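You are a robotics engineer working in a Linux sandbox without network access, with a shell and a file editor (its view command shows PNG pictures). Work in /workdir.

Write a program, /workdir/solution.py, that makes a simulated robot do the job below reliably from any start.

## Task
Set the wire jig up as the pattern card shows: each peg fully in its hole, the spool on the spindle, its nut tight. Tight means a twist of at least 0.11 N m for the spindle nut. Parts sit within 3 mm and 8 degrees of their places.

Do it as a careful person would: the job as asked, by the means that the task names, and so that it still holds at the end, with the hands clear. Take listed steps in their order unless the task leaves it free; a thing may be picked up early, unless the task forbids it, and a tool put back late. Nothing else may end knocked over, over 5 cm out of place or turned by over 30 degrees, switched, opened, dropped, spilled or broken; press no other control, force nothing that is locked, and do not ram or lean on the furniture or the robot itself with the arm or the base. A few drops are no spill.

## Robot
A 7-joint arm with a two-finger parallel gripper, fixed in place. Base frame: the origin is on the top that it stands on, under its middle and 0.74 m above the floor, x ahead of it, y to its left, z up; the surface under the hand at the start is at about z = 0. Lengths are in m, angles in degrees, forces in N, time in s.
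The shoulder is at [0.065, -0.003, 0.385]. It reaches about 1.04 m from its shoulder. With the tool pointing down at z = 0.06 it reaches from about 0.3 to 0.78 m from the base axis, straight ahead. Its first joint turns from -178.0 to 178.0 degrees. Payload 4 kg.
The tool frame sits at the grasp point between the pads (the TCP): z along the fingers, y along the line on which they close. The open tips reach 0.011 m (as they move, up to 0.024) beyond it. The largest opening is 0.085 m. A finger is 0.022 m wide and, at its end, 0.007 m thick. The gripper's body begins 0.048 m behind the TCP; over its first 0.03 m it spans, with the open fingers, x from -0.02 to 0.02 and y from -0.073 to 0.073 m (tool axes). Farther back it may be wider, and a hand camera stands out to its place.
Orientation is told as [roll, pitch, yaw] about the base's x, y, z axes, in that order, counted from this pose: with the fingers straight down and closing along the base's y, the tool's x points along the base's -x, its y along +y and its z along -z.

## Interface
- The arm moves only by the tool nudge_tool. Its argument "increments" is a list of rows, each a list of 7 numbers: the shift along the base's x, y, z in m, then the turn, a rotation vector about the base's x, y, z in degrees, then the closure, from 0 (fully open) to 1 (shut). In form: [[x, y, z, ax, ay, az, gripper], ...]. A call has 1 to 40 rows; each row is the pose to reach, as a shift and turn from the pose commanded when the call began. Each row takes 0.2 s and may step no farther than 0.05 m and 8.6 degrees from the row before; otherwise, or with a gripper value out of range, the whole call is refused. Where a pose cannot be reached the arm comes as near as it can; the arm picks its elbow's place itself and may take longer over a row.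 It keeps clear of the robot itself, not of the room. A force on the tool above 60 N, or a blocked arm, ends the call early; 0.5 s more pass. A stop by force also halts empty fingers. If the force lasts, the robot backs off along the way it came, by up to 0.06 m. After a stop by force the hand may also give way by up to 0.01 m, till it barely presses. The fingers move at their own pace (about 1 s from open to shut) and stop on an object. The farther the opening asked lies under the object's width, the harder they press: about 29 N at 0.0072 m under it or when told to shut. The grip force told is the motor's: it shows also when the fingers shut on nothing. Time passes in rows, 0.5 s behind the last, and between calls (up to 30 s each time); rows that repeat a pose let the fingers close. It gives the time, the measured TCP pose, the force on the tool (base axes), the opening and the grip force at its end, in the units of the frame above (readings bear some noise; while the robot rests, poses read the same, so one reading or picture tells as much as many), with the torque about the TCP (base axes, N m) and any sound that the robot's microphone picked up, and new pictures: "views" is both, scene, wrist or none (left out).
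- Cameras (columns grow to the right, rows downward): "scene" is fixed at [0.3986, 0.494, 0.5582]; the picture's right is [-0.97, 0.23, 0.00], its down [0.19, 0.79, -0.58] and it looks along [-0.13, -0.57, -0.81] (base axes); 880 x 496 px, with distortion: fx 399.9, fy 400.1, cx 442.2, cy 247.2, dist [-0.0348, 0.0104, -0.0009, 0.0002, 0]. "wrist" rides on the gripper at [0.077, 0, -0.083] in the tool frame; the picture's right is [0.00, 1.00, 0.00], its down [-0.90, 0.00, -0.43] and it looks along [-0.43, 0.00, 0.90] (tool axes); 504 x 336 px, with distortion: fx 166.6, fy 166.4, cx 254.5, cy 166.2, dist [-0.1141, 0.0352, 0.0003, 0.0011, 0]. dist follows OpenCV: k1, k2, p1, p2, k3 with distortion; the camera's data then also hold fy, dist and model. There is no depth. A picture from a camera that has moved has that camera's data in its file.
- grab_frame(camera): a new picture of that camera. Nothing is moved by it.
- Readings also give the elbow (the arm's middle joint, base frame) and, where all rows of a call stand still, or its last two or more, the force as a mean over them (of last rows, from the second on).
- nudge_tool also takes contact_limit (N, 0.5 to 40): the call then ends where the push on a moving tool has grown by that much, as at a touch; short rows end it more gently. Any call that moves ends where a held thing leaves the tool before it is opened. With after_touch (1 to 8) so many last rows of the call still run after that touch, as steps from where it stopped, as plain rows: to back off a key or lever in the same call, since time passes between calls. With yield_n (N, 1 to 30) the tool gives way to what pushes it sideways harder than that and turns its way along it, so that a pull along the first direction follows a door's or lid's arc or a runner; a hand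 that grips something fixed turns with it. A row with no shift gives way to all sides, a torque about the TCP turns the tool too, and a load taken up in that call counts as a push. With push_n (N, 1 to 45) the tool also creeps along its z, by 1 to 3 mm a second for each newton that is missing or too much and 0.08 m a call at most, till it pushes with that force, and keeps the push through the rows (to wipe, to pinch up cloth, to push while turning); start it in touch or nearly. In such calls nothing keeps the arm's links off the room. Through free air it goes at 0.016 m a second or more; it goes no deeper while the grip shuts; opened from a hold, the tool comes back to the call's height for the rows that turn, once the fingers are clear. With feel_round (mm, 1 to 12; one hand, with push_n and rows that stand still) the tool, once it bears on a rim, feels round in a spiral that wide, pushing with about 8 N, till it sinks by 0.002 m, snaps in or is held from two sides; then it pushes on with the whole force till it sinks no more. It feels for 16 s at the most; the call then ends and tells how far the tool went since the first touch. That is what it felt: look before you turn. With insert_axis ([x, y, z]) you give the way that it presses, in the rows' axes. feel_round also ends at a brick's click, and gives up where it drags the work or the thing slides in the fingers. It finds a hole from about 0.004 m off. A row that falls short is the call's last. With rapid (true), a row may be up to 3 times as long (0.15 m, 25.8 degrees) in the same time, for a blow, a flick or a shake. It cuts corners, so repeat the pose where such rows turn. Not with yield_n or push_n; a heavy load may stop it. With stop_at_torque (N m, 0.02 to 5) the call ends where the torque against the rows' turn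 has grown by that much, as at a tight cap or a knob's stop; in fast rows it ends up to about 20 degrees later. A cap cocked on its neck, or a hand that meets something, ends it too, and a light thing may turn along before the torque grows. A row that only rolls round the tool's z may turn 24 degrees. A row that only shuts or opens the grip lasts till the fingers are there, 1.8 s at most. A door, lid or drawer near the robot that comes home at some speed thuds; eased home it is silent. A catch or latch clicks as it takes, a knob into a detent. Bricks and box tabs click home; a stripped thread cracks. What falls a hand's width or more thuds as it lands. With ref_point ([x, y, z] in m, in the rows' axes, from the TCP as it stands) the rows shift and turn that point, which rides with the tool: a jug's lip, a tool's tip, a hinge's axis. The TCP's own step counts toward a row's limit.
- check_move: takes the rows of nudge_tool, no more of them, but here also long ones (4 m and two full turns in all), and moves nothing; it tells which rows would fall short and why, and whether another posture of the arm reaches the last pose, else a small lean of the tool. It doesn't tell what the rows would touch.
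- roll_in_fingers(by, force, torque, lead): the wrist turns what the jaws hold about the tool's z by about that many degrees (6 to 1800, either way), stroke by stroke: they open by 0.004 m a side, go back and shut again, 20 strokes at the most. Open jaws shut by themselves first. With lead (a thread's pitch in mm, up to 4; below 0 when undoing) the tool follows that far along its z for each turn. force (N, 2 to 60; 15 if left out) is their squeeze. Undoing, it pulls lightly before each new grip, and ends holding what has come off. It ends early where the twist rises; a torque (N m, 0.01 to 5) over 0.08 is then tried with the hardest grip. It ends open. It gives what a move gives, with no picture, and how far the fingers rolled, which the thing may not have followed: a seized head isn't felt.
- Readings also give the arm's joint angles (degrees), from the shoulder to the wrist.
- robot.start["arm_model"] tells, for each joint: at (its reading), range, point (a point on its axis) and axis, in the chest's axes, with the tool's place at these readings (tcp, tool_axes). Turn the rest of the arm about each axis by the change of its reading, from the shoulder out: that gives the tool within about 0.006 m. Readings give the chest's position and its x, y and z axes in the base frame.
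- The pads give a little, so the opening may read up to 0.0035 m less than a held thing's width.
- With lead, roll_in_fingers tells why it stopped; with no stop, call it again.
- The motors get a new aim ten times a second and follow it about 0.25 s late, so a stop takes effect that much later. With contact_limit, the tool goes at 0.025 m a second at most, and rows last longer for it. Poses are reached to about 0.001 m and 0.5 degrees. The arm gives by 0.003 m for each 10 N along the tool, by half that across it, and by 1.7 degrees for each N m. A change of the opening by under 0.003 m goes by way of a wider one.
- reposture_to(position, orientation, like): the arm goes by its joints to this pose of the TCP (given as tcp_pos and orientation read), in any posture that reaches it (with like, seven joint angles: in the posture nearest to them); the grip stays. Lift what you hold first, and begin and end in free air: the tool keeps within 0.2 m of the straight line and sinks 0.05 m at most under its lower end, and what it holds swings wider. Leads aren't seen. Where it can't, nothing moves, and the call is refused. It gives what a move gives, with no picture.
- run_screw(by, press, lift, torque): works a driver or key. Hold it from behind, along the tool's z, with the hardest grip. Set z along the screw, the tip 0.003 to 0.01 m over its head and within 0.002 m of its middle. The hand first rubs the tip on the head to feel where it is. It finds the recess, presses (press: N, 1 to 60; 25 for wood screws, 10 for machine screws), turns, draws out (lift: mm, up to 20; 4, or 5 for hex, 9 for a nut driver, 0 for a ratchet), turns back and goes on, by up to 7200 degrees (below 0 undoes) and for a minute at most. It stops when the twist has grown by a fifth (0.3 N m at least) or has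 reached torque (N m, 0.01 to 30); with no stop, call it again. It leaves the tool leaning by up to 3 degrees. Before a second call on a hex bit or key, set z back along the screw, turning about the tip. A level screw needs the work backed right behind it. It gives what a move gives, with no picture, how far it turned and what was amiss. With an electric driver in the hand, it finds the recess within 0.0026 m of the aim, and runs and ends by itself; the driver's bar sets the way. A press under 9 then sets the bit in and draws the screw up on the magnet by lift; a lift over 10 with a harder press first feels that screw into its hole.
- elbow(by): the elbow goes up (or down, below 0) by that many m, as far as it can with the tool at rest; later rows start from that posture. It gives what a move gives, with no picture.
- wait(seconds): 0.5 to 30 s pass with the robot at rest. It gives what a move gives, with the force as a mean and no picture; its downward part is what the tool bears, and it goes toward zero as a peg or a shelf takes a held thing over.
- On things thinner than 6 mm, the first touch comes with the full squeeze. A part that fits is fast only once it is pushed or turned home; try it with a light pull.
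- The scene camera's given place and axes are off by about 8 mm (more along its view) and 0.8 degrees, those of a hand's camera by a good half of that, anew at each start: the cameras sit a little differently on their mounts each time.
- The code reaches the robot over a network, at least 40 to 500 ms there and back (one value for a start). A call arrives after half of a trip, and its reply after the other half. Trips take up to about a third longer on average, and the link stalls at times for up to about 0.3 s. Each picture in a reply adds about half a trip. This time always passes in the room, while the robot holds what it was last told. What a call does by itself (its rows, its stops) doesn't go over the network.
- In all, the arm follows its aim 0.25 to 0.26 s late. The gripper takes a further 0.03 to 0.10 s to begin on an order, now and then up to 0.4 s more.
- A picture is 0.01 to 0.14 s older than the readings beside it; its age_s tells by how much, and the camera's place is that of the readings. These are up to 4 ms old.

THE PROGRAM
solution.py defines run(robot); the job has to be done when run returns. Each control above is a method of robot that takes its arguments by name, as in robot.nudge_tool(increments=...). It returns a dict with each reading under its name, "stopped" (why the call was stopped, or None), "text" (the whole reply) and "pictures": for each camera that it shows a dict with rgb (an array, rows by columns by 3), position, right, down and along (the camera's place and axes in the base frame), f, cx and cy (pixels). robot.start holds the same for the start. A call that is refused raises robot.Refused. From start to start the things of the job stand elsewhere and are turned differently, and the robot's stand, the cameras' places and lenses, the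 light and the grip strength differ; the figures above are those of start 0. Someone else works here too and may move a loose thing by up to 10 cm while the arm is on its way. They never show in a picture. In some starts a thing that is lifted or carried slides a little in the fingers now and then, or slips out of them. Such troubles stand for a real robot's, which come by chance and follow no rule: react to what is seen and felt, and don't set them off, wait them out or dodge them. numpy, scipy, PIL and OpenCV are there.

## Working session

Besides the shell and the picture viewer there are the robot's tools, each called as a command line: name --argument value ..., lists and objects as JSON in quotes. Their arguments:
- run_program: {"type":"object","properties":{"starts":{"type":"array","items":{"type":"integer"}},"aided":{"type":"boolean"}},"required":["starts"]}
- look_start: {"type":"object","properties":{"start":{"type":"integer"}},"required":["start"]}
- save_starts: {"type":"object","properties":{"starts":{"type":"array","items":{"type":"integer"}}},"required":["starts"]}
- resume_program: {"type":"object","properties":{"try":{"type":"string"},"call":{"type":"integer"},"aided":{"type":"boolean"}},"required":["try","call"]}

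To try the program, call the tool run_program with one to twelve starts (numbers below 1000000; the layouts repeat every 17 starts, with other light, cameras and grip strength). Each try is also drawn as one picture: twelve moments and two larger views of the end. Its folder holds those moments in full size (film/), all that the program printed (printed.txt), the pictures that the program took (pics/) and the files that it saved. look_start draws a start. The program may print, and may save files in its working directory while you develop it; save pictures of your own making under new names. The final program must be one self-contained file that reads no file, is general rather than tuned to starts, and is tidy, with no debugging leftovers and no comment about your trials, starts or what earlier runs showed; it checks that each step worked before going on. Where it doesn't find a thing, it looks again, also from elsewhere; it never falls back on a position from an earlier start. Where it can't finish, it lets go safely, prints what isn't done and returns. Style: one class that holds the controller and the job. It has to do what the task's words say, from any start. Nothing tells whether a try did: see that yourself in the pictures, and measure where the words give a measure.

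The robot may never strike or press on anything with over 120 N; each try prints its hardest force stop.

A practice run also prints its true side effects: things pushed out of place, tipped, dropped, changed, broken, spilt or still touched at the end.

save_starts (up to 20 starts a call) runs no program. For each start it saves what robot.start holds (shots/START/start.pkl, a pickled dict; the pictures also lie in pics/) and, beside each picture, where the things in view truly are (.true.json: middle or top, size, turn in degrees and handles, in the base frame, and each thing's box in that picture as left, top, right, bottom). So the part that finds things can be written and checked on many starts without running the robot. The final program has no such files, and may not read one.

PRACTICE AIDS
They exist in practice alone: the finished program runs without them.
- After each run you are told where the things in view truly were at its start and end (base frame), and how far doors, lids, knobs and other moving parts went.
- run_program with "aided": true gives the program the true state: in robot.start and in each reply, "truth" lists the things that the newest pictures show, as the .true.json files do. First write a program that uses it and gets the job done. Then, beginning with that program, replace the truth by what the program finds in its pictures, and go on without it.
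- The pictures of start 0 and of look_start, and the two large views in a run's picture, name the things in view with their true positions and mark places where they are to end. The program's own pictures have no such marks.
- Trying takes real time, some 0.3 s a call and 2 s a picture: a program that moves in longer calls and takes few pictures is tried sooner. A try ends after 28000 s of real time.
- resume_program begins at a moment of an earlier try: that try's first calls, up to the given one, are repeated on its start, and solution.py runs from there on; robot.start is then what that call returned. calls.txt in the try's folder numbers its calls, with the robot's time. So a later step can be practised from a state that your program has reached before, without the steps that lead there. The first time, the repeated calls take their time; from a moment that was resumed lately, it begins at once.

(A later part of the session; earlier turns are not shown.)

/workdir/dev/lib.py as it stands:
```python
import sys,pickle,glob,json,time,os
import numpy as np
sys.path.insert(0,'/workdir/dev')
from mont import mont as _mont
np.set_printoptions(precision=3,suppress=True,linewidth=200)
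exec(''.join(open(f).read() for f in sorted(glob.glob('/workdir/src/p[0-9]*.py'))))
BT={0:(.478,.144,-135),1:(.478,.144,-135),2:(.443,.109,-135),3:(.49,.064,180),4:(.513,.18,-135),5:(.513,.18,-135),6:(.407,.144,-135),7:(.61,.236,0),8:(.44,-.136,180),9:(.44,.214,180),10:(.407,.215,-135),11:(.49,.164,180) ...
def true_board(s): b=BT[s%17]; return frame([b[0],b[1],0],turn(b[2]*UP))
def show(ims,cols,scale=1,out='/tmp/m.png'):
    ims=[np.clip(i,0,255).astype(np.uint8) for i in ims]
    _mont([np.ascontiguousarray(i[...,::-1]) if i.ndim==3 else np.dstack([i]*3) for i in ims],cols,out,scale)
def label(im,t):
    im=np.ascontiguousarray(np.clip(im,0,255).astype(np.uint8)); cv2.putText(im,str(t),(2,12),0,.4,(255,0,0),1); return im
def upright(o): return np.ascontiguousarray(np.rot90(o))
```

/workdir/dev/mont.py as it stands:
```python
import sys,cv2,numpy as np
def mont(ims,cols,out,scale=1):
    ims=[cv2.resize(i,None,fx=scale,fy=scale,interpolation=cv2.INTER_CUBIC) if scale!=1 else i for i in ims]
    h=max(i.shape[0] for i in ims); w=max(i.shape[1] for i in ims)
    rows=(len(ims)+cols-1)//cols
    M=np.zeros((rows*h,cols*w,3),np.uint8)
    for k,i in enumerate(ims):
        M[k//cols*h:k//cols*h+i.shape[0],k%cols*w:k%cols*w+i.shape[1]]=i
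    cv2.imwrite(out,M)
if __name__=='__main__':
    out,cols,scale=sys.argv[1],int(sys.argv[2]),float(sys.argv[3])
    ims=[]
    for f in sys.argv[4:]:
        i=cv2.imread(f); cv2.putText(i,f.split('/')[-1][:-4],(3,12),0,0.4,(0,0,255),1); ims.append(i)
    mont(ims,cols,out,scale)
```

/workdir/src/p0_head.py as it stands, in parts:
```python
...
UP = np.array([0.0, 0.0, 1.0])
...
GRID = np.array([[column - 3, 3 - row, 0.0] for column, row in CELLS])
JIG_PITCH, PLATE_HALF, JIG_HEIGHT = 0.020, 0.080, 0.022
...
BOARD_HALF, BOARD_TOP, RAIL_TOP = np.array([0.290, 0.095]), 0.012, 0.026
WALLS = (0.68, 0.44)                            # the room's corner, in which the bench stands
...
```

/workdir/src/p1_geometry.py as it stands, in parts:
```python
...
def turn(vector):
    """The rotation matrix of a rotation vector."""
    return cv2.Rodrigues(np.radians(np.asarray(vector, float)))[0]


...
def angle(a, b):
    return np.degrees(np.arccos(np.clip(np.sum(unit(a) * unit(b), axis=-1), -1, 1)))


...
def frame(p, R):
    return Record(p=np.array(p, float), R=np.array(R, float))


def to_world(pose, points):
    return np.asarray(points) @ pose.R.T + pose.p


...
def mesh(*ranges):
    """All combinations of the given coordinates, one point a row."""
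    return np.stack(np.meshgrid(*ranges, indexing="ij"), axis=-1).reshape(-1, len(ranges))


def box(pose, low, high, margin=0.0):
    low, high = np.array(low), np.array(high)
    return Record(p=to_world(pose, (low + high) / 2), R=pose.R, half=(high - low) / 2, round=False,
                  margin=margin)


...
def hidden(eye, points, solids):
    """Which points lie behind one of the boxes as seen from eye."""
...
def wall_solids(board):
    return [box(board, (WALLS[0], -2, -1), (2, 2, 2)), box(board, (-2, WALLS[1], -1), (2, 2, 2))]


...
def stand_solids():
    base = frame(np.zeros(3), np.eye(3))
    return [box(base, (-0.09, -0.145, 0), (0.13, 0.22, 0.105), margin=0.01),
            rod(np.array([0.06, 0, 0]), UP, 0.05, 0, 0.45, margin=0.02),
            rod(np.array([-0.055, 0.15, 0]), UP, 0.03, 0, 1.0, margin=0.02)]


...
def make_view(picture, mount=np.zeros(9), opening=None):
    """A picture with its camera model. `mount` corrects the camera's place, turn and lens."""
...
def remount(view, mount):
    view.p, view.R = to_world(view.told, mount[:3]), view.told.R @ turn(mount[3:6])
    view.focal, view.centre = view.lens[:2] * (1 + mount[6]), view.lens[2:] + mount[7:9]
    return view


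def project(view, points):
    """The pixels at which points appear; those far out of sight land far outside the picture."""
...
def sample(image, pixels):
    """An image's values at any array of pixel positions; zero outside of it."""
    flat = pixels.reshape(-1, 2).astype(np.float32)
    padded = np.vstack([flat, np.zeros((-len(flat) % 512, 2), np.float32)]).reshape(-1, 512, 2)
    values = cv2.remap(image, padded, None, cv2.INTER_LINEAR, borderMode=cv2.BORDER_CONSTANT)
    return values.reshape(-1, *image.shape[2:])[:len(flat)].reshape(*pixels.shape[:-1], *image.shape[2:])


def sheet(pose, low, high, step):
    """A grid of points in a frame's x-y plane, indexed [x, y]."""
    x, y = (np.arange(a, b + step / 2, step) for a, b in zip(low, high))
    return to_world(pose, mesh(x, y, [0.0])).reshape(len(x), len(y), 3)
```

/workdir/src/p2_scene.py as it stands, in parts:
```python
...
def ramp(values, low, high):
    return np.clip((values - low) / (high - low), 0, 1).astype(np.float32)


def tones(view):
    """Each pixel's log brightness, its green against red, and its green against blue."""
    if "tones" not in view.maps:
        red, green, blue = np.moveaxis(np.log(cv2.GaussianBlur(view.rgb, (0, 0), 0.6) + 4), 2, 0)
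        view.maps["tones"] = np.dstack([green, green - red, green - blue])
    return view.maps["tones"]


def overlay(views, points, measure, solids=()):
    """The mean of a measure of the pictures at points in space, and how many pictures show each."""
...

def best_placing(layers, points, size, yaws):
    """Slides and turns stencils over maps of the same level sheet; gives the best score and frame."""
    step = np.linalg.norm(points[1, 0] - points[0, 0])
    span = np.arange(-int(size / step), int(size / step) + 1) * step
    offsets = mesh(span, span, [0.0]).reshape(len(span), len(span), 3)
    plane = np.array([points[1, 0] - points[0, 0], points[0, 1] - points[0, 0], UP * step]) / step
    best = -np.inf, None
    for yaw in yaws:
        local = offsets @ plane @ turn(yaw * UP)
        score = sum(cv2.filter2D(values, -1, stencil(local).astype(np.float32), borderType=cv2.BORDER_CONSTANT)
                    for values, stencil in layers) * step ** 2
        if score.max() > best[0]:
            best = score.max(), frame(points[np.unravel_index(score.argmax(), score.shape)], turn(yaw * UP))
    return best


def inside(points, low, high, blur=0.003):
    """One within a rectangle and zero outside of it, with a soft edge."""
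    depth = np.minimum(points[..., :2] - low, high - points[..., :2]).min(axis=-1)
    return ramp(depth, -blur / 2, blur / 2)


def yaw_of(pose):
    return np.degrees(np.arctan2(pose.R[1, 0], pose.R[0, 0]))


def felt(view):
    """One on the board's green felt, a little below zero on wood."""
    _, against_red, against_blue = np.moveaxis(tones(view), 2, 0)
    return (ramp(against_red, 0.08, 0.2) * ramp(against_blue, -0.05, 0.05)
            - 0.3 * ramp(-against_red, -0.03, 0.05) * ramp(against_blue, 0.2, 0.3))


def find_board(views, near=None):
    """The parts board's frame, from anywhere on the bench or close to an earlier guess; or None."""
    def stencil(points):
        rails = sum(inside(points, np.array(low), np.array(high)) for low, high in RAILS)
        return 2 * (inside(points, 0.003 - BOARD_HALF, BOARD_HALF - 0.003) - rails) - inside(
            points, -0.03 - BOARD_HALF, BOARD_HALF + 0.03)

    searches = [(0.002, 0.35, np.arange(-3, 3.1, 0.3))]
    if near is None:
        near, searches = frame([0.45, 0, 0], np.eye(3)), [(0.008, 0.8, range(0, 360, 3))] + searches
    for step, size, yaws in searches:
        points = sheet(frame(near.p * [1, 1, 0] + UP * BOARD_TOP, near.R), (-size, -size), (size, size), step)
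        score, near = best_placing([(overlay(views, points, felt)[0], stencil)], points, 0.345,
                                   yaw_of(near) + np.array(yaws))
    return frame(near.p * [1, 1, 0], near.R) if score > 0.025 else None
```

run_program --starts '[44,45,46,47,48,49,50]' --aided true

```text
start 44: the program ran to its end; ended at 165 s after 112 calls; force stops 0; side effects: none; picture: runs/009_start44/film.png
truly, at the start (base frame, m): wire jig middle [0.384, 0.191, 0.035], turned -135.0 degrees; large former middle [0.704, 0.346, 0.016], turned -81.0 degrees; large former middle [0.424, 0.449, 0.016], turned -91.0 degrees; medium former middle [0.661, 0.462, 0.016], turned 96.0 degrees; medium former middle [0.4, 0.388, 0.016], turned 5.0 degrees; brass peg middle [0.592, 0.438, 0.028], turned 20.0 degrees; brass peg middle [0.55, 0.405, 0.028], turned 138.0 degrees; brass peg middle [0.555, 0.496, 0.016], turned -142.0 degrees; brass peg middle [0.64, 0.295, 0.016], turned -36.0 degrees; brass peg middle [0.596, 0.49, 0.016], turned -76.0 degrees; copper spool middle [0.225, 0.225, 0.011], turned 16.0 degrees; spindle nut middle [0.204, -0.033, 0.007], turned 20.0 degrees; jig parts board middle [0.407, 0.215, 0.013], turned -135.0 degrees; jig pattern card middle [0.585, -0.001, 0.133], turned -136.0 degrees
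truly, at the end (base frame, m): wire jig middle [0.384, 0.191, 0.035], turned -135.0 degrees; large former middle [0.704, 0.346, 0.016], turned -81.0 degrees; large former middle [0.424, 0.449, 0.016], turned -91.0 degrees; medium former middle [0.661, 0.462, 0.016], turned 96.0 degrees; medium former middle [0.4, 0.388, 0.016], turned 5.0 degrees; brass peg middle [0.592, 0.438, 0.028], turned 20.0 degrees; brass peg middle [0.55, 0.405, 0.028], turned 138.0 degrees; brass peg middle [0.555, 0.496, 0.016], turned -142.0 degrees; brass peg middle [0.64, 0.295, 0.016], turned -36.0 degrees; brass peg middle [0.596, 0.49, 0.016], turned -76.0 degrees; copper spool middle [0.225, 0.225, 0.011], turned 16.0 degrees; spindle nut middle [0.204, -0.033, 0.007], turned 20.0 degrees; jig pattern card middle [0.585, -0.001, 0.133], turned -136.0 degrees; jig parts board middle [0.407, 0.215, 0.013], turned -135.0 degrees

start 45: the program ran to its end; ended at 173 s after 107 calls; force stops 0; side effects: none; picture: runs/009_start45/film.png
truly, at the start (base frame, m): wire jig middle [0.469, 0.206, 0.035], turned -111.0 degrees; large former middle [0.752, 0.316, 0.016], turned 38.0 degrees; large former middle [0.697, 0.253, 0.028], turned 33.0 degrees; medium former middle [0.772, -0.01, 0.01], turned 40.0 degrees; medium former middle [0.839, 0.198, 0.01], turned 89.0 degrees; brass peg middle [0.627, 0.049, 0.016], turned -93.0 degrees; brass peg middle [0.631, 0.139, 0.021], turned -178.0 degrees; brass peg middle [0.635, 0.315, 0.016], turned 35.0 degrees; brass peg middle [0.658, 0.202, 0.03], turned 136.0 degrees; brass peg middle [0.782, 0.044, 0.006], turned 5.0 degrees; copper spool middle [0.267, 0.088, 0.023], turned -97.0 degrees; spindle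 nut middle [0.238, 0.2, 0.019], turned -59.0 degrees; jig pattern card middle [0.491, -0.075, 0.133], turned -179.0 degrees
truly, at the end (base frame, m): wire jig middle [0.469, 0.206, 0.035], turned -111.0 degrees; large former middle [0.752, 0.316, 0.016], turned 38.0 degrees; large former middle [0.697, 0.253, 0.028], turned 33.0 degrees; medium former middle [0.772, -0.01, 0.01], turned 40.0 degrees; medium former middle [0.839, 0.198, 0.01], turned 89.0 degrees; brass peg middle [0.627, 0.049, 0.016], turned -93.0 degrees; brass peg middle [0.631, 0.139, 0.021], turned -178.0 degrees; brass peg middle [0.635, 0.315, 0.016], turned 35.0 degrees; brass peg middle [0.658, 0.202, 0.03], turned 136.0 degrees; brass peg middle [0.782, 0.044, 0.006], turned 5.0 degrees; copper spool middle [0.267, 0.088, 0.023], turned -97.0 degrees; spindle nut middle [0.238, 0.2, 0.019], turned -59.0 degrees; jig parts board middle [0.49, 0.164, 0.013], turned -180.0 degrees; jig pattern card middle [0.491, -0.075, 0.133], turned -179.0 degrees

start 46: the program ran to its end; ended at 209 s after 110 calls; force stops 0; side effects: none; picture: runs/009_start46/film.png
truly, at the start (base frame, m): wire jig middle [0.644, 0.236, 0.035], turned 0.0 degrees; large former middle [0.278, 0.249, 0.016], turned 7.0 degrees; large former middle [0.334, 0.142, 0.028], turned 96.0 degrees; medium former middle [0.317, 0.362, 0.016], turned -126.0 degrees; medium former middle [0.544, 0.347, 0.016], turned 90.0 degrees; brass peg middle [0.529, 0.098, 0.016], turned -151.0 degrees; brass peg middle [0.483, 0.117, 0.006], turned -160.0 degrees; brass peg middle [0.395, 0.108, 0.016], turned 151.0 degrees; brass peg middle [0.474, 0.258, 0.028], turned 178.0 degrees; brass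 peg middle [0.398, 0.321, 0.028], turned 125.0 degrees; copper spool middle [0.838, 0.092, 0.011], turned 46.0 degrees; spindle nut middle [0.65, 0.096, 0.007], turned 132.0 degrees; jig pattern card middle [0.59, 0.489, 0.133], turned 0.0 degrees; jig parts board middle [0.61, 0.236, 0.013], turned 0.0 degrees
truly, at the end (base frame, m): wire jig middle [0.644, 0.236, 0.035], turned 0.0 degrees; large former middle [0.278, 0.249, 0.016], turned 7.0 degrees; large former middle [0.334, 0.142, 0.028], turned 96.0 degrees; medium former middle [0.317, 0.362, 0.016], turned -126.0 degrees; medium former middle [0.544, 0.347, 0.016], turned 90.0 degrees; brass peg middle [0.529, 0.098, 0.016], turned -151.0 degrees; brass peg middle [0.483, 0.117, 0.006], turned -160.0 degrees; brass peg middle [0.395, 0.108, 0.016], turned 151.0 degrees; brass peg middle [0.474, 0.258, 0.028], turned 178.0 degrees; brass peg middle [0.398, 0.321, 0.028], turned 125.0 degrees; copper spool middle [0.838, 0.092, 0.011], turned 46.0 degrees; spindle nut middle [0.65, 0.096, 0.007], turned 132.0 degrees; jig parts board middle [0.61, 0.236, 0.013], turned 0.0 degrees

start 47: the program ran to its end; ended at 151 s after 108 calls; force stops 0; side effects: none; picture: runs/009_start47/film.png
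truly, at the start (base frame, m): wire jig middle [0.419, 0.227, 0.035], turned -135.0 degrees; large former middle [0.617, 0.329, 0.03], turned -109.0 degrees; large former middle [0.534, 0.436, 0.03], turned 166.0 degrees; medium former middle [0.547, 0.388, 0.023], turned 85.0 degrees; medium former middle [0.729, 0.408, 0.016], turned 95.0 degrees; brass peg middle [0.534, 0.513, 0.006], turned 44.0 degrees; brass peg middle [0.352, 0.32, 0.016], turned -37.0 degrees; brass peg middle [0.587, 0.512, 0.028], turned -45.0 degrees; brass peg middle [0.402, 0.378, 0.016], turned 11.0 degrees; brass peg middle [0.703, 0.461, 0.016], turned 3.0 degrees; copper spool middle [0.301, -0.034, 0.02], turned 140.0 degrees; spindle nut middle [0.266, 0.112, 0.019], turned 55.0 degrees
truly, at the end (base frame, m): wire jig middle [0.419, 0.227, 0.035], turned -135.0 degrees; large former middle [0.617, 0.329, 0.03], turned -109.0 degrees; large former middle [0.534, 0.436, 0.03], turned 166.0 degrees; medium former middle [0.547, 0.388, 0.023], turned 85.0 degrees; medium former middle [0.729, 0.408, 0.016], turned 95.0 degrees; brass peg middle [0.534, 0.513, 0.006], turned 44.0 degrees; brass peg middle [0.352, 0.32, 0.016], turned -37.0 degrees; brass peg middle [0.587, 0.512, 0.028], turned -45.0 degrees; brass peg middle [0.402, 0.378, 0.016], turned 11.0 degrees; brass peg middle [0.703, 0.461, 0.016], turned 3.0 degrees; copper spool middle [0.301, -0.034, 0.02], turned 140.0 degrees; spindle nut middle [0.266, 0.112, 0.019], turned 55.0 degrees; jig pattern card middle [0.638, 0.05, 0.133], turned -146.0 degrees; jig parts board middle [0.443, 0.25, 0.013], turned -135.0 degrees

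start 48: the program ran to its end; ended at 144 s after 107 calls; force stops 0; side effects: none; picture: runs/009_start48/film.png
truly, at the start (base frame, m): wire jig middle [0.392, 0.313, 0.035], turned 123.0 degrees; large former middle [0.639, 0.393, 0.016], turned -33.0 degrees; large former middle [0.707, 0.095, 0.016], turned 174.0 degrees; medium former middle [0.563, 0.35, 0.016], turned 166.0 degrees; medium former middle [0.731, 0.342, 0.016], turned 83.0 degrees; brass peg middle [0.701, 0.355, 0.016], turned -173.0 degrees; brass peg middle [0.759, 0.198, 0.006], turned 82.0 degrees; brass peg middle [0.52, 0.134, 0.028], turned -178.0 degrees; brass peg middle [0.694, 0.3, 0.028], turned 160.0 degrees; brass peg middle [0.771, 0.249, 0.016], turned -9.0 degrees; copper spool middle [0.176, 0.304, 0.023], turned 102.0 degrees; spindle nut middle [0.171, 0.238, 0.019], turned 133.0 degrees; jig parts board middle [0.44, 0.214, 0.013], turned 180.0 degrees; jig pattern card middle [0.393, -0.051, 0.133], turned 178.0 degrees
truly, at the end (base frame, m): wire jig middle [0.392, 0.313, 0.035], turned 123.0 degrees; large former middle [0.639, 0.393, 0.016], turned -33.0 degrees; large former middle [0.707, 0.095, 0.016], turned 174.0 degrees; medium former middle [0.563, 0.35, 0.016], turned 166.0 degrees; medium former middle [0.731, 0.342, 0.016], turned 83.0 degrees; brass peg middle [0.701, 0.355, 0.016], turned -173.0 degrees; brass peg middle [0.759, 0.198, 0.006], turned 82.0 degrees; brass peg middle [0.52, 0.134, 0.028], turned -178.0 degrees; brass peg middle [0.694, 0.3, 0.028], turned 160.0 degrees; brass peg middle [0.771, 0.249, 0.016], turned -9.0 degrees; copper spool middle [0.176, 0.304, 0.023], turned 102.0 degrees; spindle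 nut middle [0.171, 0.238, 0.019], turned 133.0 degrees; jig parts board middle [0.44, 0.214, 0.013], turned 180.0 degrees

start 49: the program ran to its end; ended at 165 s after 105 calls; force stops 0; side effects: none; picture: runs/009_start49/film.png
truly, at the start (base frame, m): wire jig middle [0.378, 0.173, 0.035], turned 128.0 degrees; large former middle [0.748, 0.348, 0.016], turned 174.0 degrees; large former middle [0.704, 0.381, 0.016], turned -166.0 degrees; medium former middle [0.646, 0.433, 0.016], turned -117.0 degrees; medium former middle [0.679, 0.125, 0.016], turned 165.0 degrees; brass peg middle [0.524, 0.354, 0.016], turned -112.0 degrees; brass peg middle [0.588, 0.228, 0.028], turned -19.0 degrees; brass peg middle [0.47, 0.291, 0.016], turned -1.0 degrees; brass peg middle [0.582, 0.195, 0.03], turned -53.0 degrees; brass peg middle [0.435, 0.282, 0.016], turned 80.0 degrees; copper spool middle [0.271, -0.101, 0.011], turned -72.0 degrees; spindle nut middle [0.568, 0.115, 0.019], turned -16.0 degrees
truly, at the end (base frame, m): wire jig middle [0.378, 0.173, 0.035], turned 128.0 degrees; large former middle [0.748, 0.348, 0.016], turned 174.0 degrees; large former middle [0.704, 0.381, 0.016], turned -166.0 degrees; medium former middle [0.646, 0.433, 0.016], turned -117.0 degrees; medium former middle [0.679, 0.125, 0.016], turned 165.0 degrees; brass peg middle [0.524, 0.354, 0.016], turned -112.0 degrees; brass peg middle [0.588, 0.228, 0.028], turned -19.0 degrees; brass peg middle [0.47, 0.291, 0.016], turned -1.0 degrees; brass peg middle [0.582, 0.195, 0.03], turned -53.0 degrees; brass peg middle [0.435, 0.282, 0.016], turned 80.0 degrees; copper spool middle [0.271, -0.101, 0.011], turned -72.0 degrees; spindle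 nut middle [0.568, 0.115, 0.019], turned -16.0 degrees; jig parts board middle [0.478, 0.144, 0.013], turned -135.0 degrees; jig pattern card middle [0.65, -0.072, 0.133], turned -134.0 degrees

start 50: the program ran to its end; ended at 138 s after 103 calls; force stops 0; side effects: none; picture: runs/009_start50/film.png
truly, at the start (base frame, m): wire jig middle [0.643, 0.236, 0.035], turned 0.0 degrees; large former middle [0.438, 0.101, 0.014], turned -180.0 degrees; large former middle [0.338, 0.324, 0.028], turned 0.0 degrees; medium former middle [0.5, 0.086, 0.016], turned 154.0 degrees; medium former middle [0.294, 0.166, 0.016], turned -150.0 degrees; brass peg middle [0.295, 0.239, 0.006], turned -88.0 degrees; brass peg middle [0.303, 0.352, 0.016], turned -27.0 degrees; brass peg middle [0.404, 0.259, 0.028], turned -71.0 degrees; brass peg middle [0.256, 0.241, 0.016], turned 153.0 degrees; brass peg middle [0.586, 0.099, 0.016], turned -99.0 degrees; copper spool middle [0.874, 0.343, 0.02], turned 97.0 degrees; spindle nut middle [0.77, 0.086, 0.007], turned 42.0 degrees; jig pattern card middle [0.578, 0.483, 0.133], turned 8.0 degrees; jig parts board middle [0.61, 0.236, 0.013], turned 0.0 degrees
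truly, at the end (base frame, m): wire jig middle [0.643, 0.236, 0.035], turned 0.0 degrees; large former middle [0.438, 0.101, 0.014], turned -180.0 degrees; large former middle [0.338, 0.324, 0.028], turned 0.0 degrees; medium former middle [0.5, 0.086, 0.016], turned 154.0 degrees; medium former middle [0.294, 0.166, 0.016], turned -150.0 degrees; brass peg middle [0.295, 0.239, 0.006], turned -88.0 degrees; brass peg middle [0.303, 0.352, 0.016], turned -27.0 degrees; brass peg middle [0.404, 0.259, 0.028], turned -71.0 degrees; brass peg middle [0.256, 0.241, 0.016], turned 153.0 degrees; brass peg middle [0.586, 0.099, 0.016], turned -99.0 degrees; copper spool middle [0.874, 0.343, 0.02], turned 97.0 degrees; spindle nut middle [0.77, 0.086, 0.007], turned 42.0 degrees; jig pattern card middle [0.578, 0.483, 0.133], turned 8.0 degrees; jig parts board middle [0.61, 0.236, 0.013], turned 0.0 degrees
```

```bash
cd /workdir && cat >> dev/lib.py <<'E'
RUNS={int(d.split('start')[1]):d for d in sorted(glob.glob('/workdir/runs/00[789]_*'))}
def load(s): return pickle.load(open(RUNS[s]+'/log.pkl','rb'))
def views(D,tag,mount=np.zeros(9)): return [make_view(x['pic'],mount,x['width']) for x in D['log'] if x['tag']==tag and x['cam']=='wrist']
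def truth(D,name): return [t for x in D['log'] for t in x['truth'] if t['name']==name]
E
python - <<'E'
exec(open('/workdir/dev/lib.py').read())
D=load(42)
print(D['log'][3]['truth'][0])
show([label(x['pic']['rgb'],x['tag']) for x in D['log'][2:14]],3,1.2)
E
```

```text
{'name': 'wire jig', 'centre': [0.347, -0.017, 0.033], 'size': [0.233, 0.166, 0.046], 'yaw': -163.0, 'tilt': 5, 'foot_top_z': [0.0, 0.065]}
```

View /tmp/m.png

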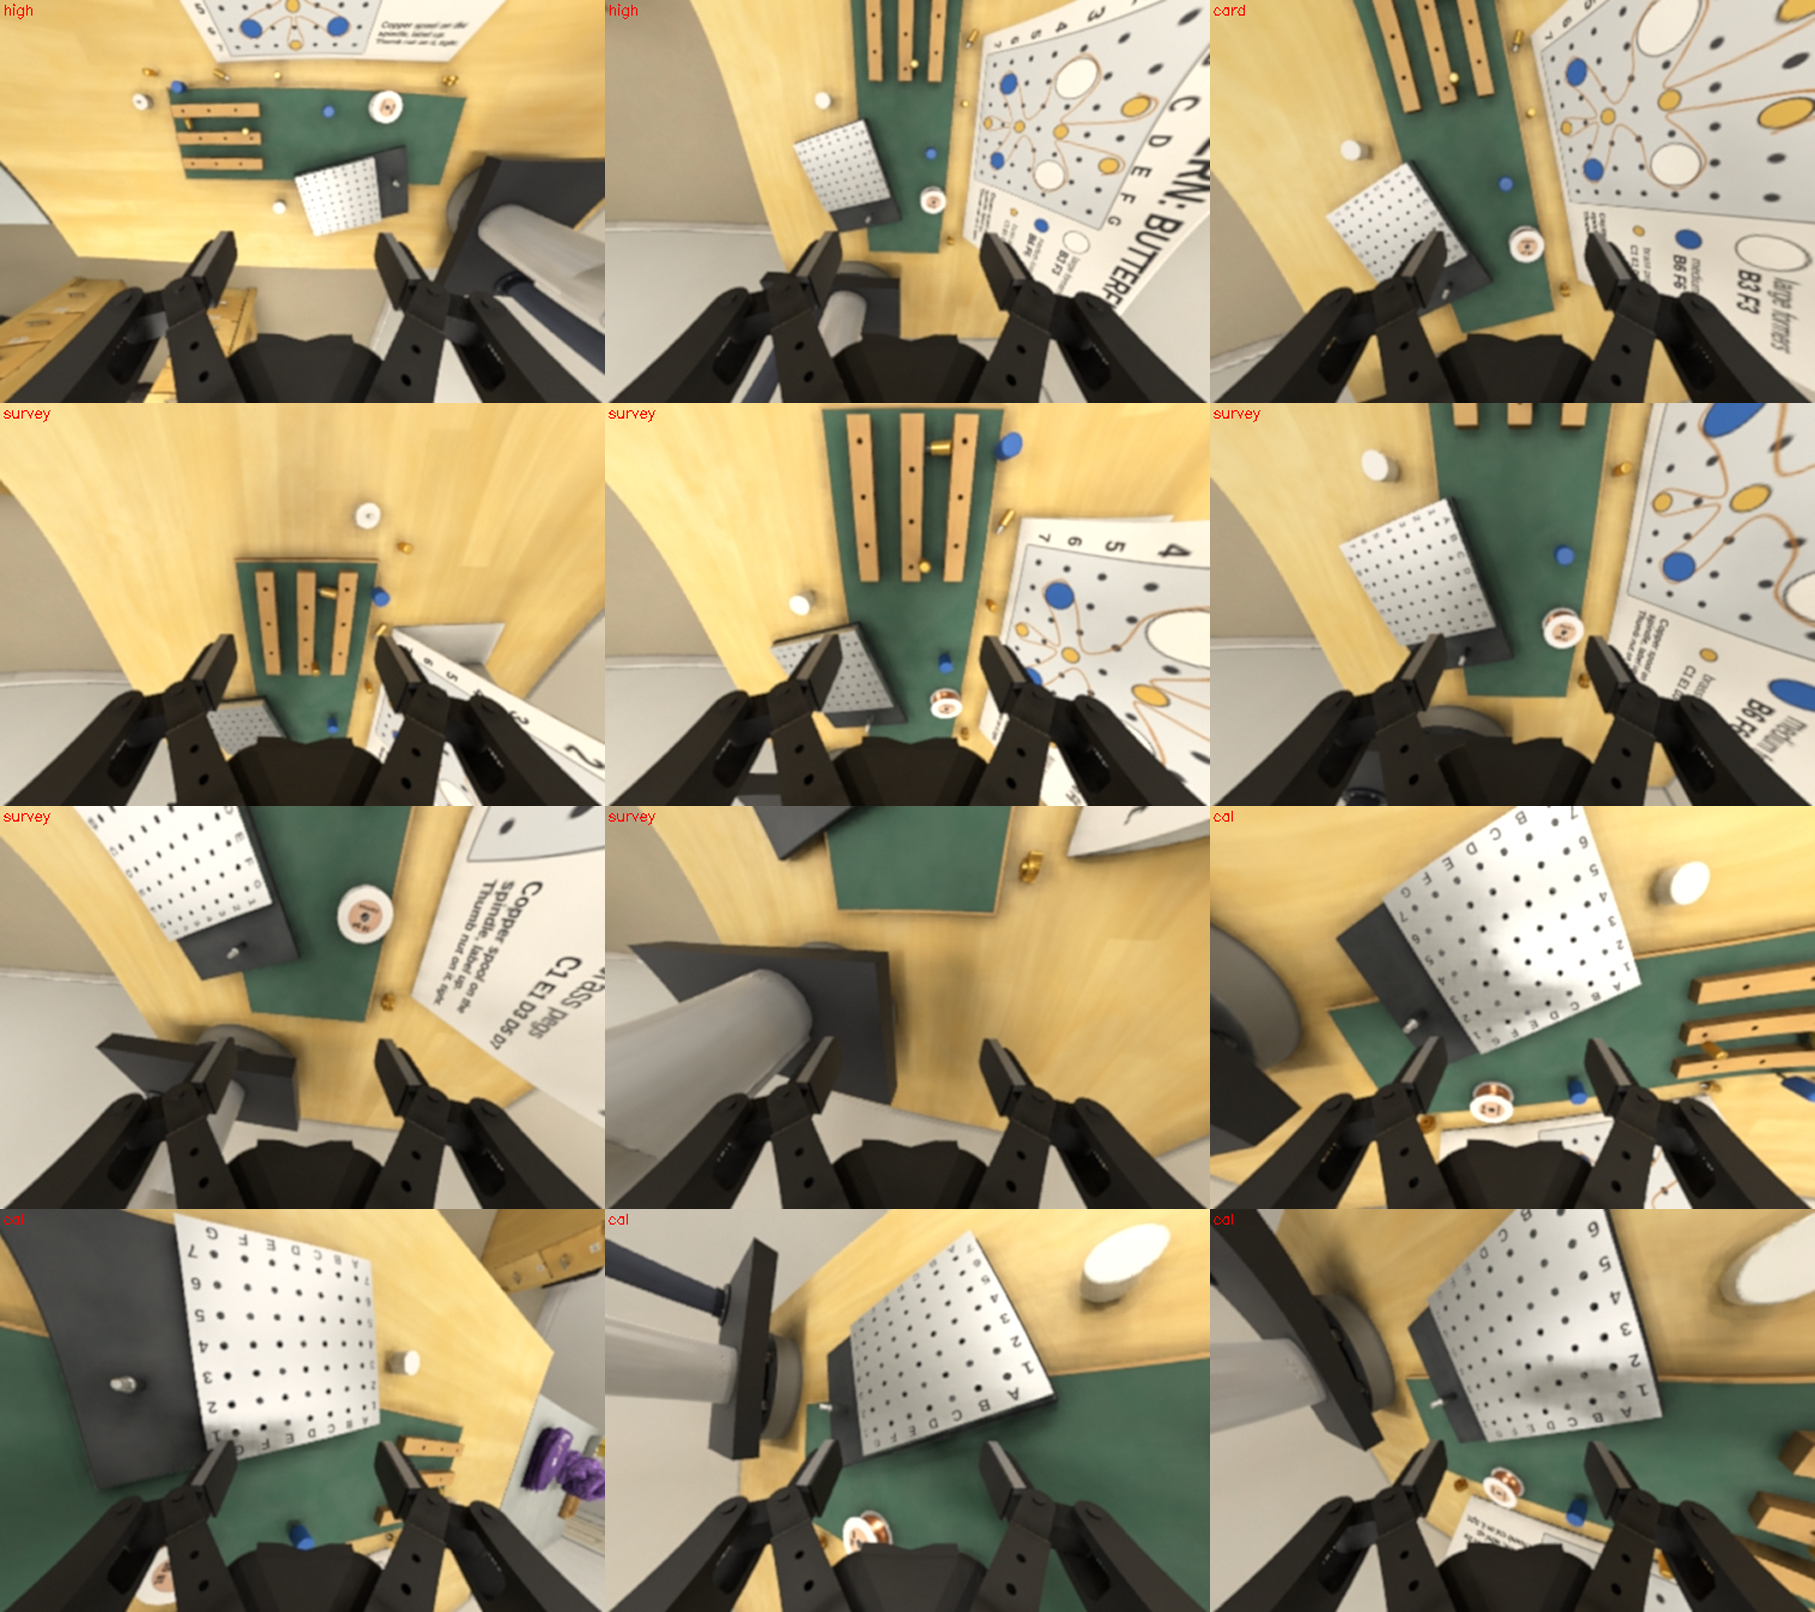

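```bash
cd /workdir && cat >> src/p2_scene.py <<'E'
def neutral(view):
    """One on white, grey and black; zero on wood, felt, brass and blue."""
    _, against_red, against_blue = np.moveaxis(tones(view), 2, 0)
    return ramp(-np.abs(against_red + 0.02), -0.2, -0.12) * ramp(-np.abs(against_blue - 0.05), -0.25, -0.17)


def dots(brightness, step, size):
    """How much darker than all around them the spots of up to the given size are, in a rectified map."""
    width = int(size / step) | 1
    closed = cv2.morphologyEx(brightness, cv2.MORPH_CLOSE, cv2.getStructuringElement(cv2.MORPH_ELLIPSE, (width, width)))
    return closed - brightness


def lattice(points, pitch, blur):
    """A stencil of seven by seven dots, with a ring around each that cancels it."""
    nearest = np.clip(np.round(points[..., :2] / pitch), -3, 3) * pitch
    spread = np.sum((points[..., :2] - nearest) ** 2, axis=-1) / (2 * blur ** 2)
    return np.exp(-spread) - 0.25 * np.exp(-spread / 4)


def measure_dots(view, pose, pitch, size, solids=()):
    """The lattice places (in the pose's frame) whose dots show plainly, and the pixels of their middles."""
    step = pitch / 40
    around = sheet(frame(np.zeros(3), np.eye(3)), (-14 * step,) * 2, (14 * step,) * 2, step)
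    radius = np.linalg.norm(around, axis=-1)
    places, pixels = [], []
    for place in GRID * pitch:
        middle = place
        for _ in range(3):
            patch = project(view, to_world(pose, middle + around))
            level = sample(tones(view)[..., 0], patch)
            rim = (radius > 1.15 * size) & (radius < 1.45 * size)
            slope = np.linalg.lstsq(np.c_[around[rim][:, :2], np.ones(rim.sum())], level[rim], rcond=None)[0]
            dark = around[..., :2] @ slope[:2] + slope[2] - level
            depth = dark[radius < size].max()
            weight = np.maximum(dark - 0.3 * depth, 0) * (radius < 1.15 * size) + 1e-9
            middle = middle + np.tensordot(weight, around, 2) / weight.sum()
        if (depth > 0.12 and dark[rim].std() < 0.2 * depth and sample(view.free, patch).min() > 0.99
                and np.linalg.norm(middle - place) < 0.3 * pitch and not hidden(view.p, to_world(pose, middle), solids)):
            places.append(place)
            pixels.append(project(view, to_world(pose, middle)))
    return np.array(places).reshape(-1, 3), np.array(pixels).reshape(-1, 2)


def nudged(pose, change):
    return frame(to_world(pose, change[:3]), pose.R @ turn(change[3:6]))


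def fit_dots(sightings, pose, mount=None):
    """Fits a frame, and the camera's mount if one is given, to (view, places, pixels) sightings.

    Returns the frame, the mount and each sighting's median miss in pixels.
    """
    scale = np.array([1e-3] * 3 + [0.3] * 3 + [1e-3] * 3 + [0.3] * 3 + [0.003, 0.5, 0.5])

    def misses(x):
        x = x * scale[:len(x)]
        return [project(view if mount is None else remount(view, x[6:]), to_world(nudged(pose, x), places)) - pixels
                for view, places, pixels in sightings]

    start = np.zeros(6) if mount is None else np.r_[np.zeros(6), mount] / scale
    x = least_squares(lambda x: np.r_[np.vstack(misses(x)).ravel(), 0.03 * x[6:], 0.01 * x[:6]], start,
                      loss="soft_l1", f_scale=0.3).x
    errors = [np.median(np.linalg.norm(miss, axis=1)) for miss in misses(x)]
    x *= scale[:len(x)]
    return nudged(pose, x), x[6:], errors


def find_jig(view, near, reach, yaws, solids=()):
    """The jig's frame and the sighting of its holes in one picture, searching round a guess; or None."""
    def plate(points):
        return 2 * inside(points, -PLATE_HALF, PLATE_HALF) - inside(points, -PLATE_HALF - 0.015, PLATE_HALF + 0.015)

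    def tab(points):
        return inside(points, np.array([0.085, -0.07]), np.array([0.14, 0.07]))

    pose = near
    for step, span, turns in ((0.004, reach, yaws), (0.0015, 0.025, np.arange(-5, 5.1, 1))):
        points = sheet(pose, (-0.16 - span,) * 2, (0.16 + span,) * 2, step)
        grey, seen = overlay([view], points, neutral, solids)
        level = sample(tones(view)[..., 0], project(view, points))
        light = ramp(level - np.median(tones(view)[..., 0][view.free > 0]), -0.75, -0.55)
        layers = [(grey * light - 0.5 * (1 - grey * light) * seen.astype(np.float32), plate), (grey * (1 - light), tab)]
        if step < 0.002:
            holes = np.minimum(dots(level, step, 0.011), 0.4) * cv2.erode(seen.astype(np.float32), np.ones((7, 7)))
            layers.append((150 * holes, lambda local: lattice(local, JIG_PITCH, 0.0022)))
        pose = best_placing(layers, pose, points, 0.175, turns)[1]
    for _ in range(2):
        sighting = (view, *measure_dots(view, pose, JIG_PITCH, 0.0045, solids))
        if len(sighting[1]) < 14:
            return None
        pose, _, errors = fit_dots([sighting], pose)
    return (pose, sighting) if errors[0] < 0.5 and angle(pose.R[:, 2], UP) < 20 else None


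E
python - <<'E'
p='/workdir/src/p2_scene.py'; s=open(p).read()
a=s.index("def best_placing"); b=s.index("def inside")
s=s[:a]+'''def best_placing(layers, pose, points, size, turns):
    """Slides and turns stencils over maps of a frame's sheet; gives the best score and its frame."""
    step = np.linalg.norm(points[1, 0] - points[0, 0])
    span = np.arange(-int(size / step), int(size / step) + 1, dtype=np.float32) * step
    offsets = mesh(span, span).reshape(len(span), len(span), 2)
    best = -np.inf, None
    for spin in (turn(degrees * UP) for degrees in turns):
        local = offsets @ spin[:2, :2].astype(np.float32)
        score = sum(cv2.filter2D(values, -1, stencil(local).astype(np.float32), borderType=cv2.BORDER_CONSTANT)
                    for values, stencil in layers) * step ** 2
        if score.max() > best[0]:
            best = score.max(), frame(points[np.unravel_index(score.argmax(), score.shape)], pose.R @ spin)
    return best


'''+s[b:]
s=s.replace('''    depth = np.minimum(points[..., :2] - low, high - points[..., :2]).min(axis=-1)
''','''    (left, front), (right, back), x, y = low, high, points[..., 0], points[..., 1]
    depth = np.minimum(np.minimum(x - left, right - x), np.minimum(y - front, back - y))
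''')
s=s.replace("inside(points, np.array(low), np.array(high))","inside(points, low, high)")
s=s.replace('''2 * inside(points, -PLATE_HALF, PLATE_HALF) - inside(points, -PLATE_HALF - 0.015, PLATE_HALF + 0.015)''','''2 * inside(points, -half, half) - inside(points, -half - 0.015, half + 0.015)''').replace('''    pose = near
    for step, span''','''    pose, half = near, np.full(2, PLATE_HALF)
    for step, span''').replace("np.array([0.085, -0.07]), np.array([0.14, 0.07])","(0.085, -0.07), (0.14, 0.07)")
a=s.index("def yaw_of"); b=s.index("def felt")
s=s[:a]+s[b:]
s=s.replace('''    for step, size, yaws in searches:
        points = sheet(frame(near.p * [1, 1, 0] + UP * BOARD_TOP, near.R), (-size, -size), (size, size), step)
        score, near = best_placing([(overlay(views, points, felt)[0], stencil)], points, 0.345,
                                   yaw_of(near) + np.array(yaws))
''','''    near = frame(near.p + UP * BOARD_TOP, near.R)
    for step, size, turns in searches:
        points = sheet(near, (-size, -size), (size, size), step)
        score, near = best_placing([(overlay(views, points, felt)[0], stencil)], near, points, 0.345, turns)
''').replace("reach, yaws, solids","reach, turns, solids").replace("for step, span, turns in ((0.004, reach, yaws)","for step, span, spins in ((0.004, reach, turns)").replace("0.175, turns)[1]","0.175, spins)[1]")
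open(p,'w').write(s)
open('/workdir/dev/lib.py','a').write('''def yaw_of(pose): return np.degrees(np.arctan2(pose.R[1,0],pose.R[0,0]))
def wrap(a): return (a+180)%360-180
''')
E
cat > dev/t_jig.py <<'E'
exec(open('/workdir/dev/lib.py').read())
out={}
for s in RUNS:
    D=load(s); b=true_board(s); t=truth(D,'wire jig')[0]
    back=wall_solids(b)+[box(b, (-0.35, 0.13, 0), (0.35, WALLS[1], 0.27))]
    t0=time.time(); res=[]
    def err(p): return (1000*(to_world(p,[.0335,0,0])-t['centre'])).round(0).astype(int).tolist()+[round(wrap(yaw_of(p)-t['yaw']))]
    jig=None
    for v in views(D,'high'):
        r=find_jig(v,frame(b.p+UP*.032,b.R),.25,range(0,360,5),stand_solids()[:1])
        res.append(r and (err(r[0]),len(r[1][1])))
        if r and jig is None: jig=r[0]
    if jig is None: print(s,res); continue
    S=[]
    for v in views(D,'cal'):
        r=find_jig(v,jig,.02,[0])
        res.append(r and len(r[1][1]))
        if r: S.append(r[1])
    t1=time.time()
    jig,m,e=fit_dots(S,jig,np.zeros(9))
    S=[(v,*measure_dots(v,jig,JIG_PITCH,.0045)) for v,_,_ in S]
    jig,m,e=fit_dots(S,jig,m)
    out[s]=dict(jig=jig,mount=m)
    print(s,res,'|',err(jig),round(jig.p[2]*1000,1),round(angle(jig.R[:,2],UP),1),(m*[1e3,1e3,1e3,1,1,1,100,1,1]).round(1),np.round(e,2),round(t1-t0,1),round(time.time()-t1,1))
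pickle.dump(out,open('/workdir/dev/cal.pkl','wb'))
E
python dev/t_jig.py
```

```text
18 [([-1, 10, 2, -1], 49), ([10, 2, 2, -1], 49), 48, 49, 47, 46] | [0, 0, -1, -1] 33.9 0.1 [-8.6  4.9  7.   0.2 -0.1 -0.1 -0.3 -0.9 -0.7] [0.17 0.12 0.15 0.23] 7.7 1.2
20 [([-1, 0, 0, 0], 38), ([1, 1, 1, 0], 49), 49, 48, 49, 48] | [0, -1, -1, 0] 28.8 4.2 [-0.5 -0.2  1.7  0.2 -0.1  0.1  0.2 -1.1 -0.8] [0.15 0.13 0.1  0.18] 7.5 1.0
34 [([-4, 0, -4, 0], 49), ([0, 4, -4, 0], 49), 48, 49, 49, 47] | [0, 0, -1, 0] 34.1 0.1 [ 1.4  2.4 -0.3  0.3 -0.  -0.  -0.4 -1.1 -1.5] [0.15 0.12 0.1  0.18] 7.5 1.0
36 [([-2, 1, -6, 0], 49), ([2, 1, -6, 0], 49), 48, 49, 47, 48] | [0, -1, -1, 0] 33.8 0.1 [-1.9  1.9 -1.4  0.2  0.   0.1 -0.7 -0.7 -1.5] [0.43 0.22 0.13 0.11] 7.5 1.0
37 [([2, -4, -5, 0], 41), ([2, 2, -7, 0], 49), 49, 48, 48, 49] | [0, 0, 0, 0] 29.2 4.2 [-1.7  1.4 -2.   0.2  0.2  0.  -0.8 -0.7 -2. ] [0.23 0.15 0.1  0.23] 7.7 1.1
38 [([-8, 7, 6, 0], 49), ([6, 8, 6, 0], 49), 47, 45, 48, 49] | [0, 0, -1, 0] 34.4 0.0 [ 0.9  4.3 10.6  0.2 -0.1 -0.4  0.3 -0.5 -1.1] [0.2  0.17 0.12 0.17] 7.9 1.0
39 [([-2, 4, -3, 0], 49), ([3, 1, -3, 0], 49), 48, 47, 49, 49] | [-1, 0, -2, 0] 33.4 0.1 [-3.3 -0.2  0.4 -0.  -0.  -0.6 -0.1 -1.1 -1.4] [0.11 0.1  0.15 0.14] 6.9 0.9
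40 [([0, -2, 0, 0], 46), ([-1, 1, -2, 0], 49), 49, 48, 49, 48] | [0, -1, -1, 0] 32.3 3.7 [ 1.6 -1.3  2.   0.4 -0.3 -0.2 -0.6 -1.6 -1.4] [0.19 0.11 0.09 0.15] 6.7 0.9
41 [([-5, -1, -3, 0], 49), ([-2, 5, -2, 0], 49), 49, 48, 49, 47] | [0, 0, -1, 0] 34.2 0.2 [ 0.8  0.5  0.3  0.7  0.4 -0.4 -0.6 -1.1 -1.1] [0.17 0.2  0.11 0.16] 7.1 1.0
42 [([0, -3, -6, 0], 23), ([5, 0, -8, 0], 46), 48, 48, 49, 48] | [0, 0, -1, 0] 31.2 5.0 [-0.9  1.  -1.7 -0.2 -0.6 -0.4  0.2 -1.6 -1.2] [0.2  0.13 0.11 0.13] 6.1 0.8
43 [([2, 9, 7, 0], 49), ([-9, 2, 7, 0], 49), 45, 45, 46, 46] | [0, 0, -1, 0] 34.7 4.5 [-2.2  3.6 12.5  0.3 -0.2 -0.3 -0.4 -0.9 -1.6] [0.27 0.14 0.1  0.28] 7.6 1.1
44 [([-1, -4, -9, 0], 47), ([-3, 1, -9, 0], 49), 48, 49, 49, 49] | [0, 0, -1, 0] 34.4 0.1 [-0.   0.2 -6.6  0.3  0.1  1.  -0.3 -0.8 -1.9] [0.18 0.41 0.21 0.31] 6.7 0.8
45 [([5, -6, -6, 0], 49), ([7, 5, -7, 0], 49), 49, 48, 47, 49] | [1, 0, -1, 1] 33.8 0.1 [ 0.6  3.6 -1.5 -0.3  0.3 -0.1 -0.4 -0.9 -0.9] [0.27 0.13 0.14 0.32] 5.9 0.7
46 [([-2, 2, -11, 0], 43), ([1, 1, -11, 0], 45), 49, 49, 48, 49] | [0, 0, -1, 0] 33.9 0.1 [-0.7  2.2 -7.4 -0.1  0.  -0.2 -0.4 -1.1 -1.1] [0.14 0.11 0.14 0.12] 6.9 0.8
47 [([0, -2, -10, 0], 48), ([-1, -1, -10, 0], 49), 48, 49, 49, 49] | [0, -1, -2, 0] 33.2 0.1 [-0.1  0.5 -7.2  0.1 -0.4  0.4 -0.1 -0.9 -1.4] [0.14 0.12 0.15 0.1 ] 6.6 1.0
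48 [([6, 2, 2, 0], 49), ([-2, 7, 3, 0], 49), 49, 48, 49, 48] | [0, 0, -2, 0] 33.1 0.2 [-5.4 -1.9  4.7  0.2 -0.3 -0.2 -0.  -0.8 -1.3] [0.27 0.22 0.28 0.38] 6.1 0.9
49 [([-6, -2, 1, 0], 49), ([-1, 4, 2, 0], 49), 48, 48, 47, 49] | [0, -1, -1, 0] 33.9 0.2 [ 0.9  0.2  6.5  0.5  0.2 -0.2 -0.9 -1.4 -2.2] [0.25 0.18 0.21 0.38] 5.9 0.6
50 [([0, 2, -5, 0], 49), ([2, 0, -4, 0], 42), 49, 49, 47, 47] | [0, -1, -1, 0] 33.8 0.0 [-1.6 -0.5 -2.2 -0.4 -0.1  0.4  0.  -0.8 -0.6] [0.2  0.24 0.23 0.1 ] 6.3 1.0
```

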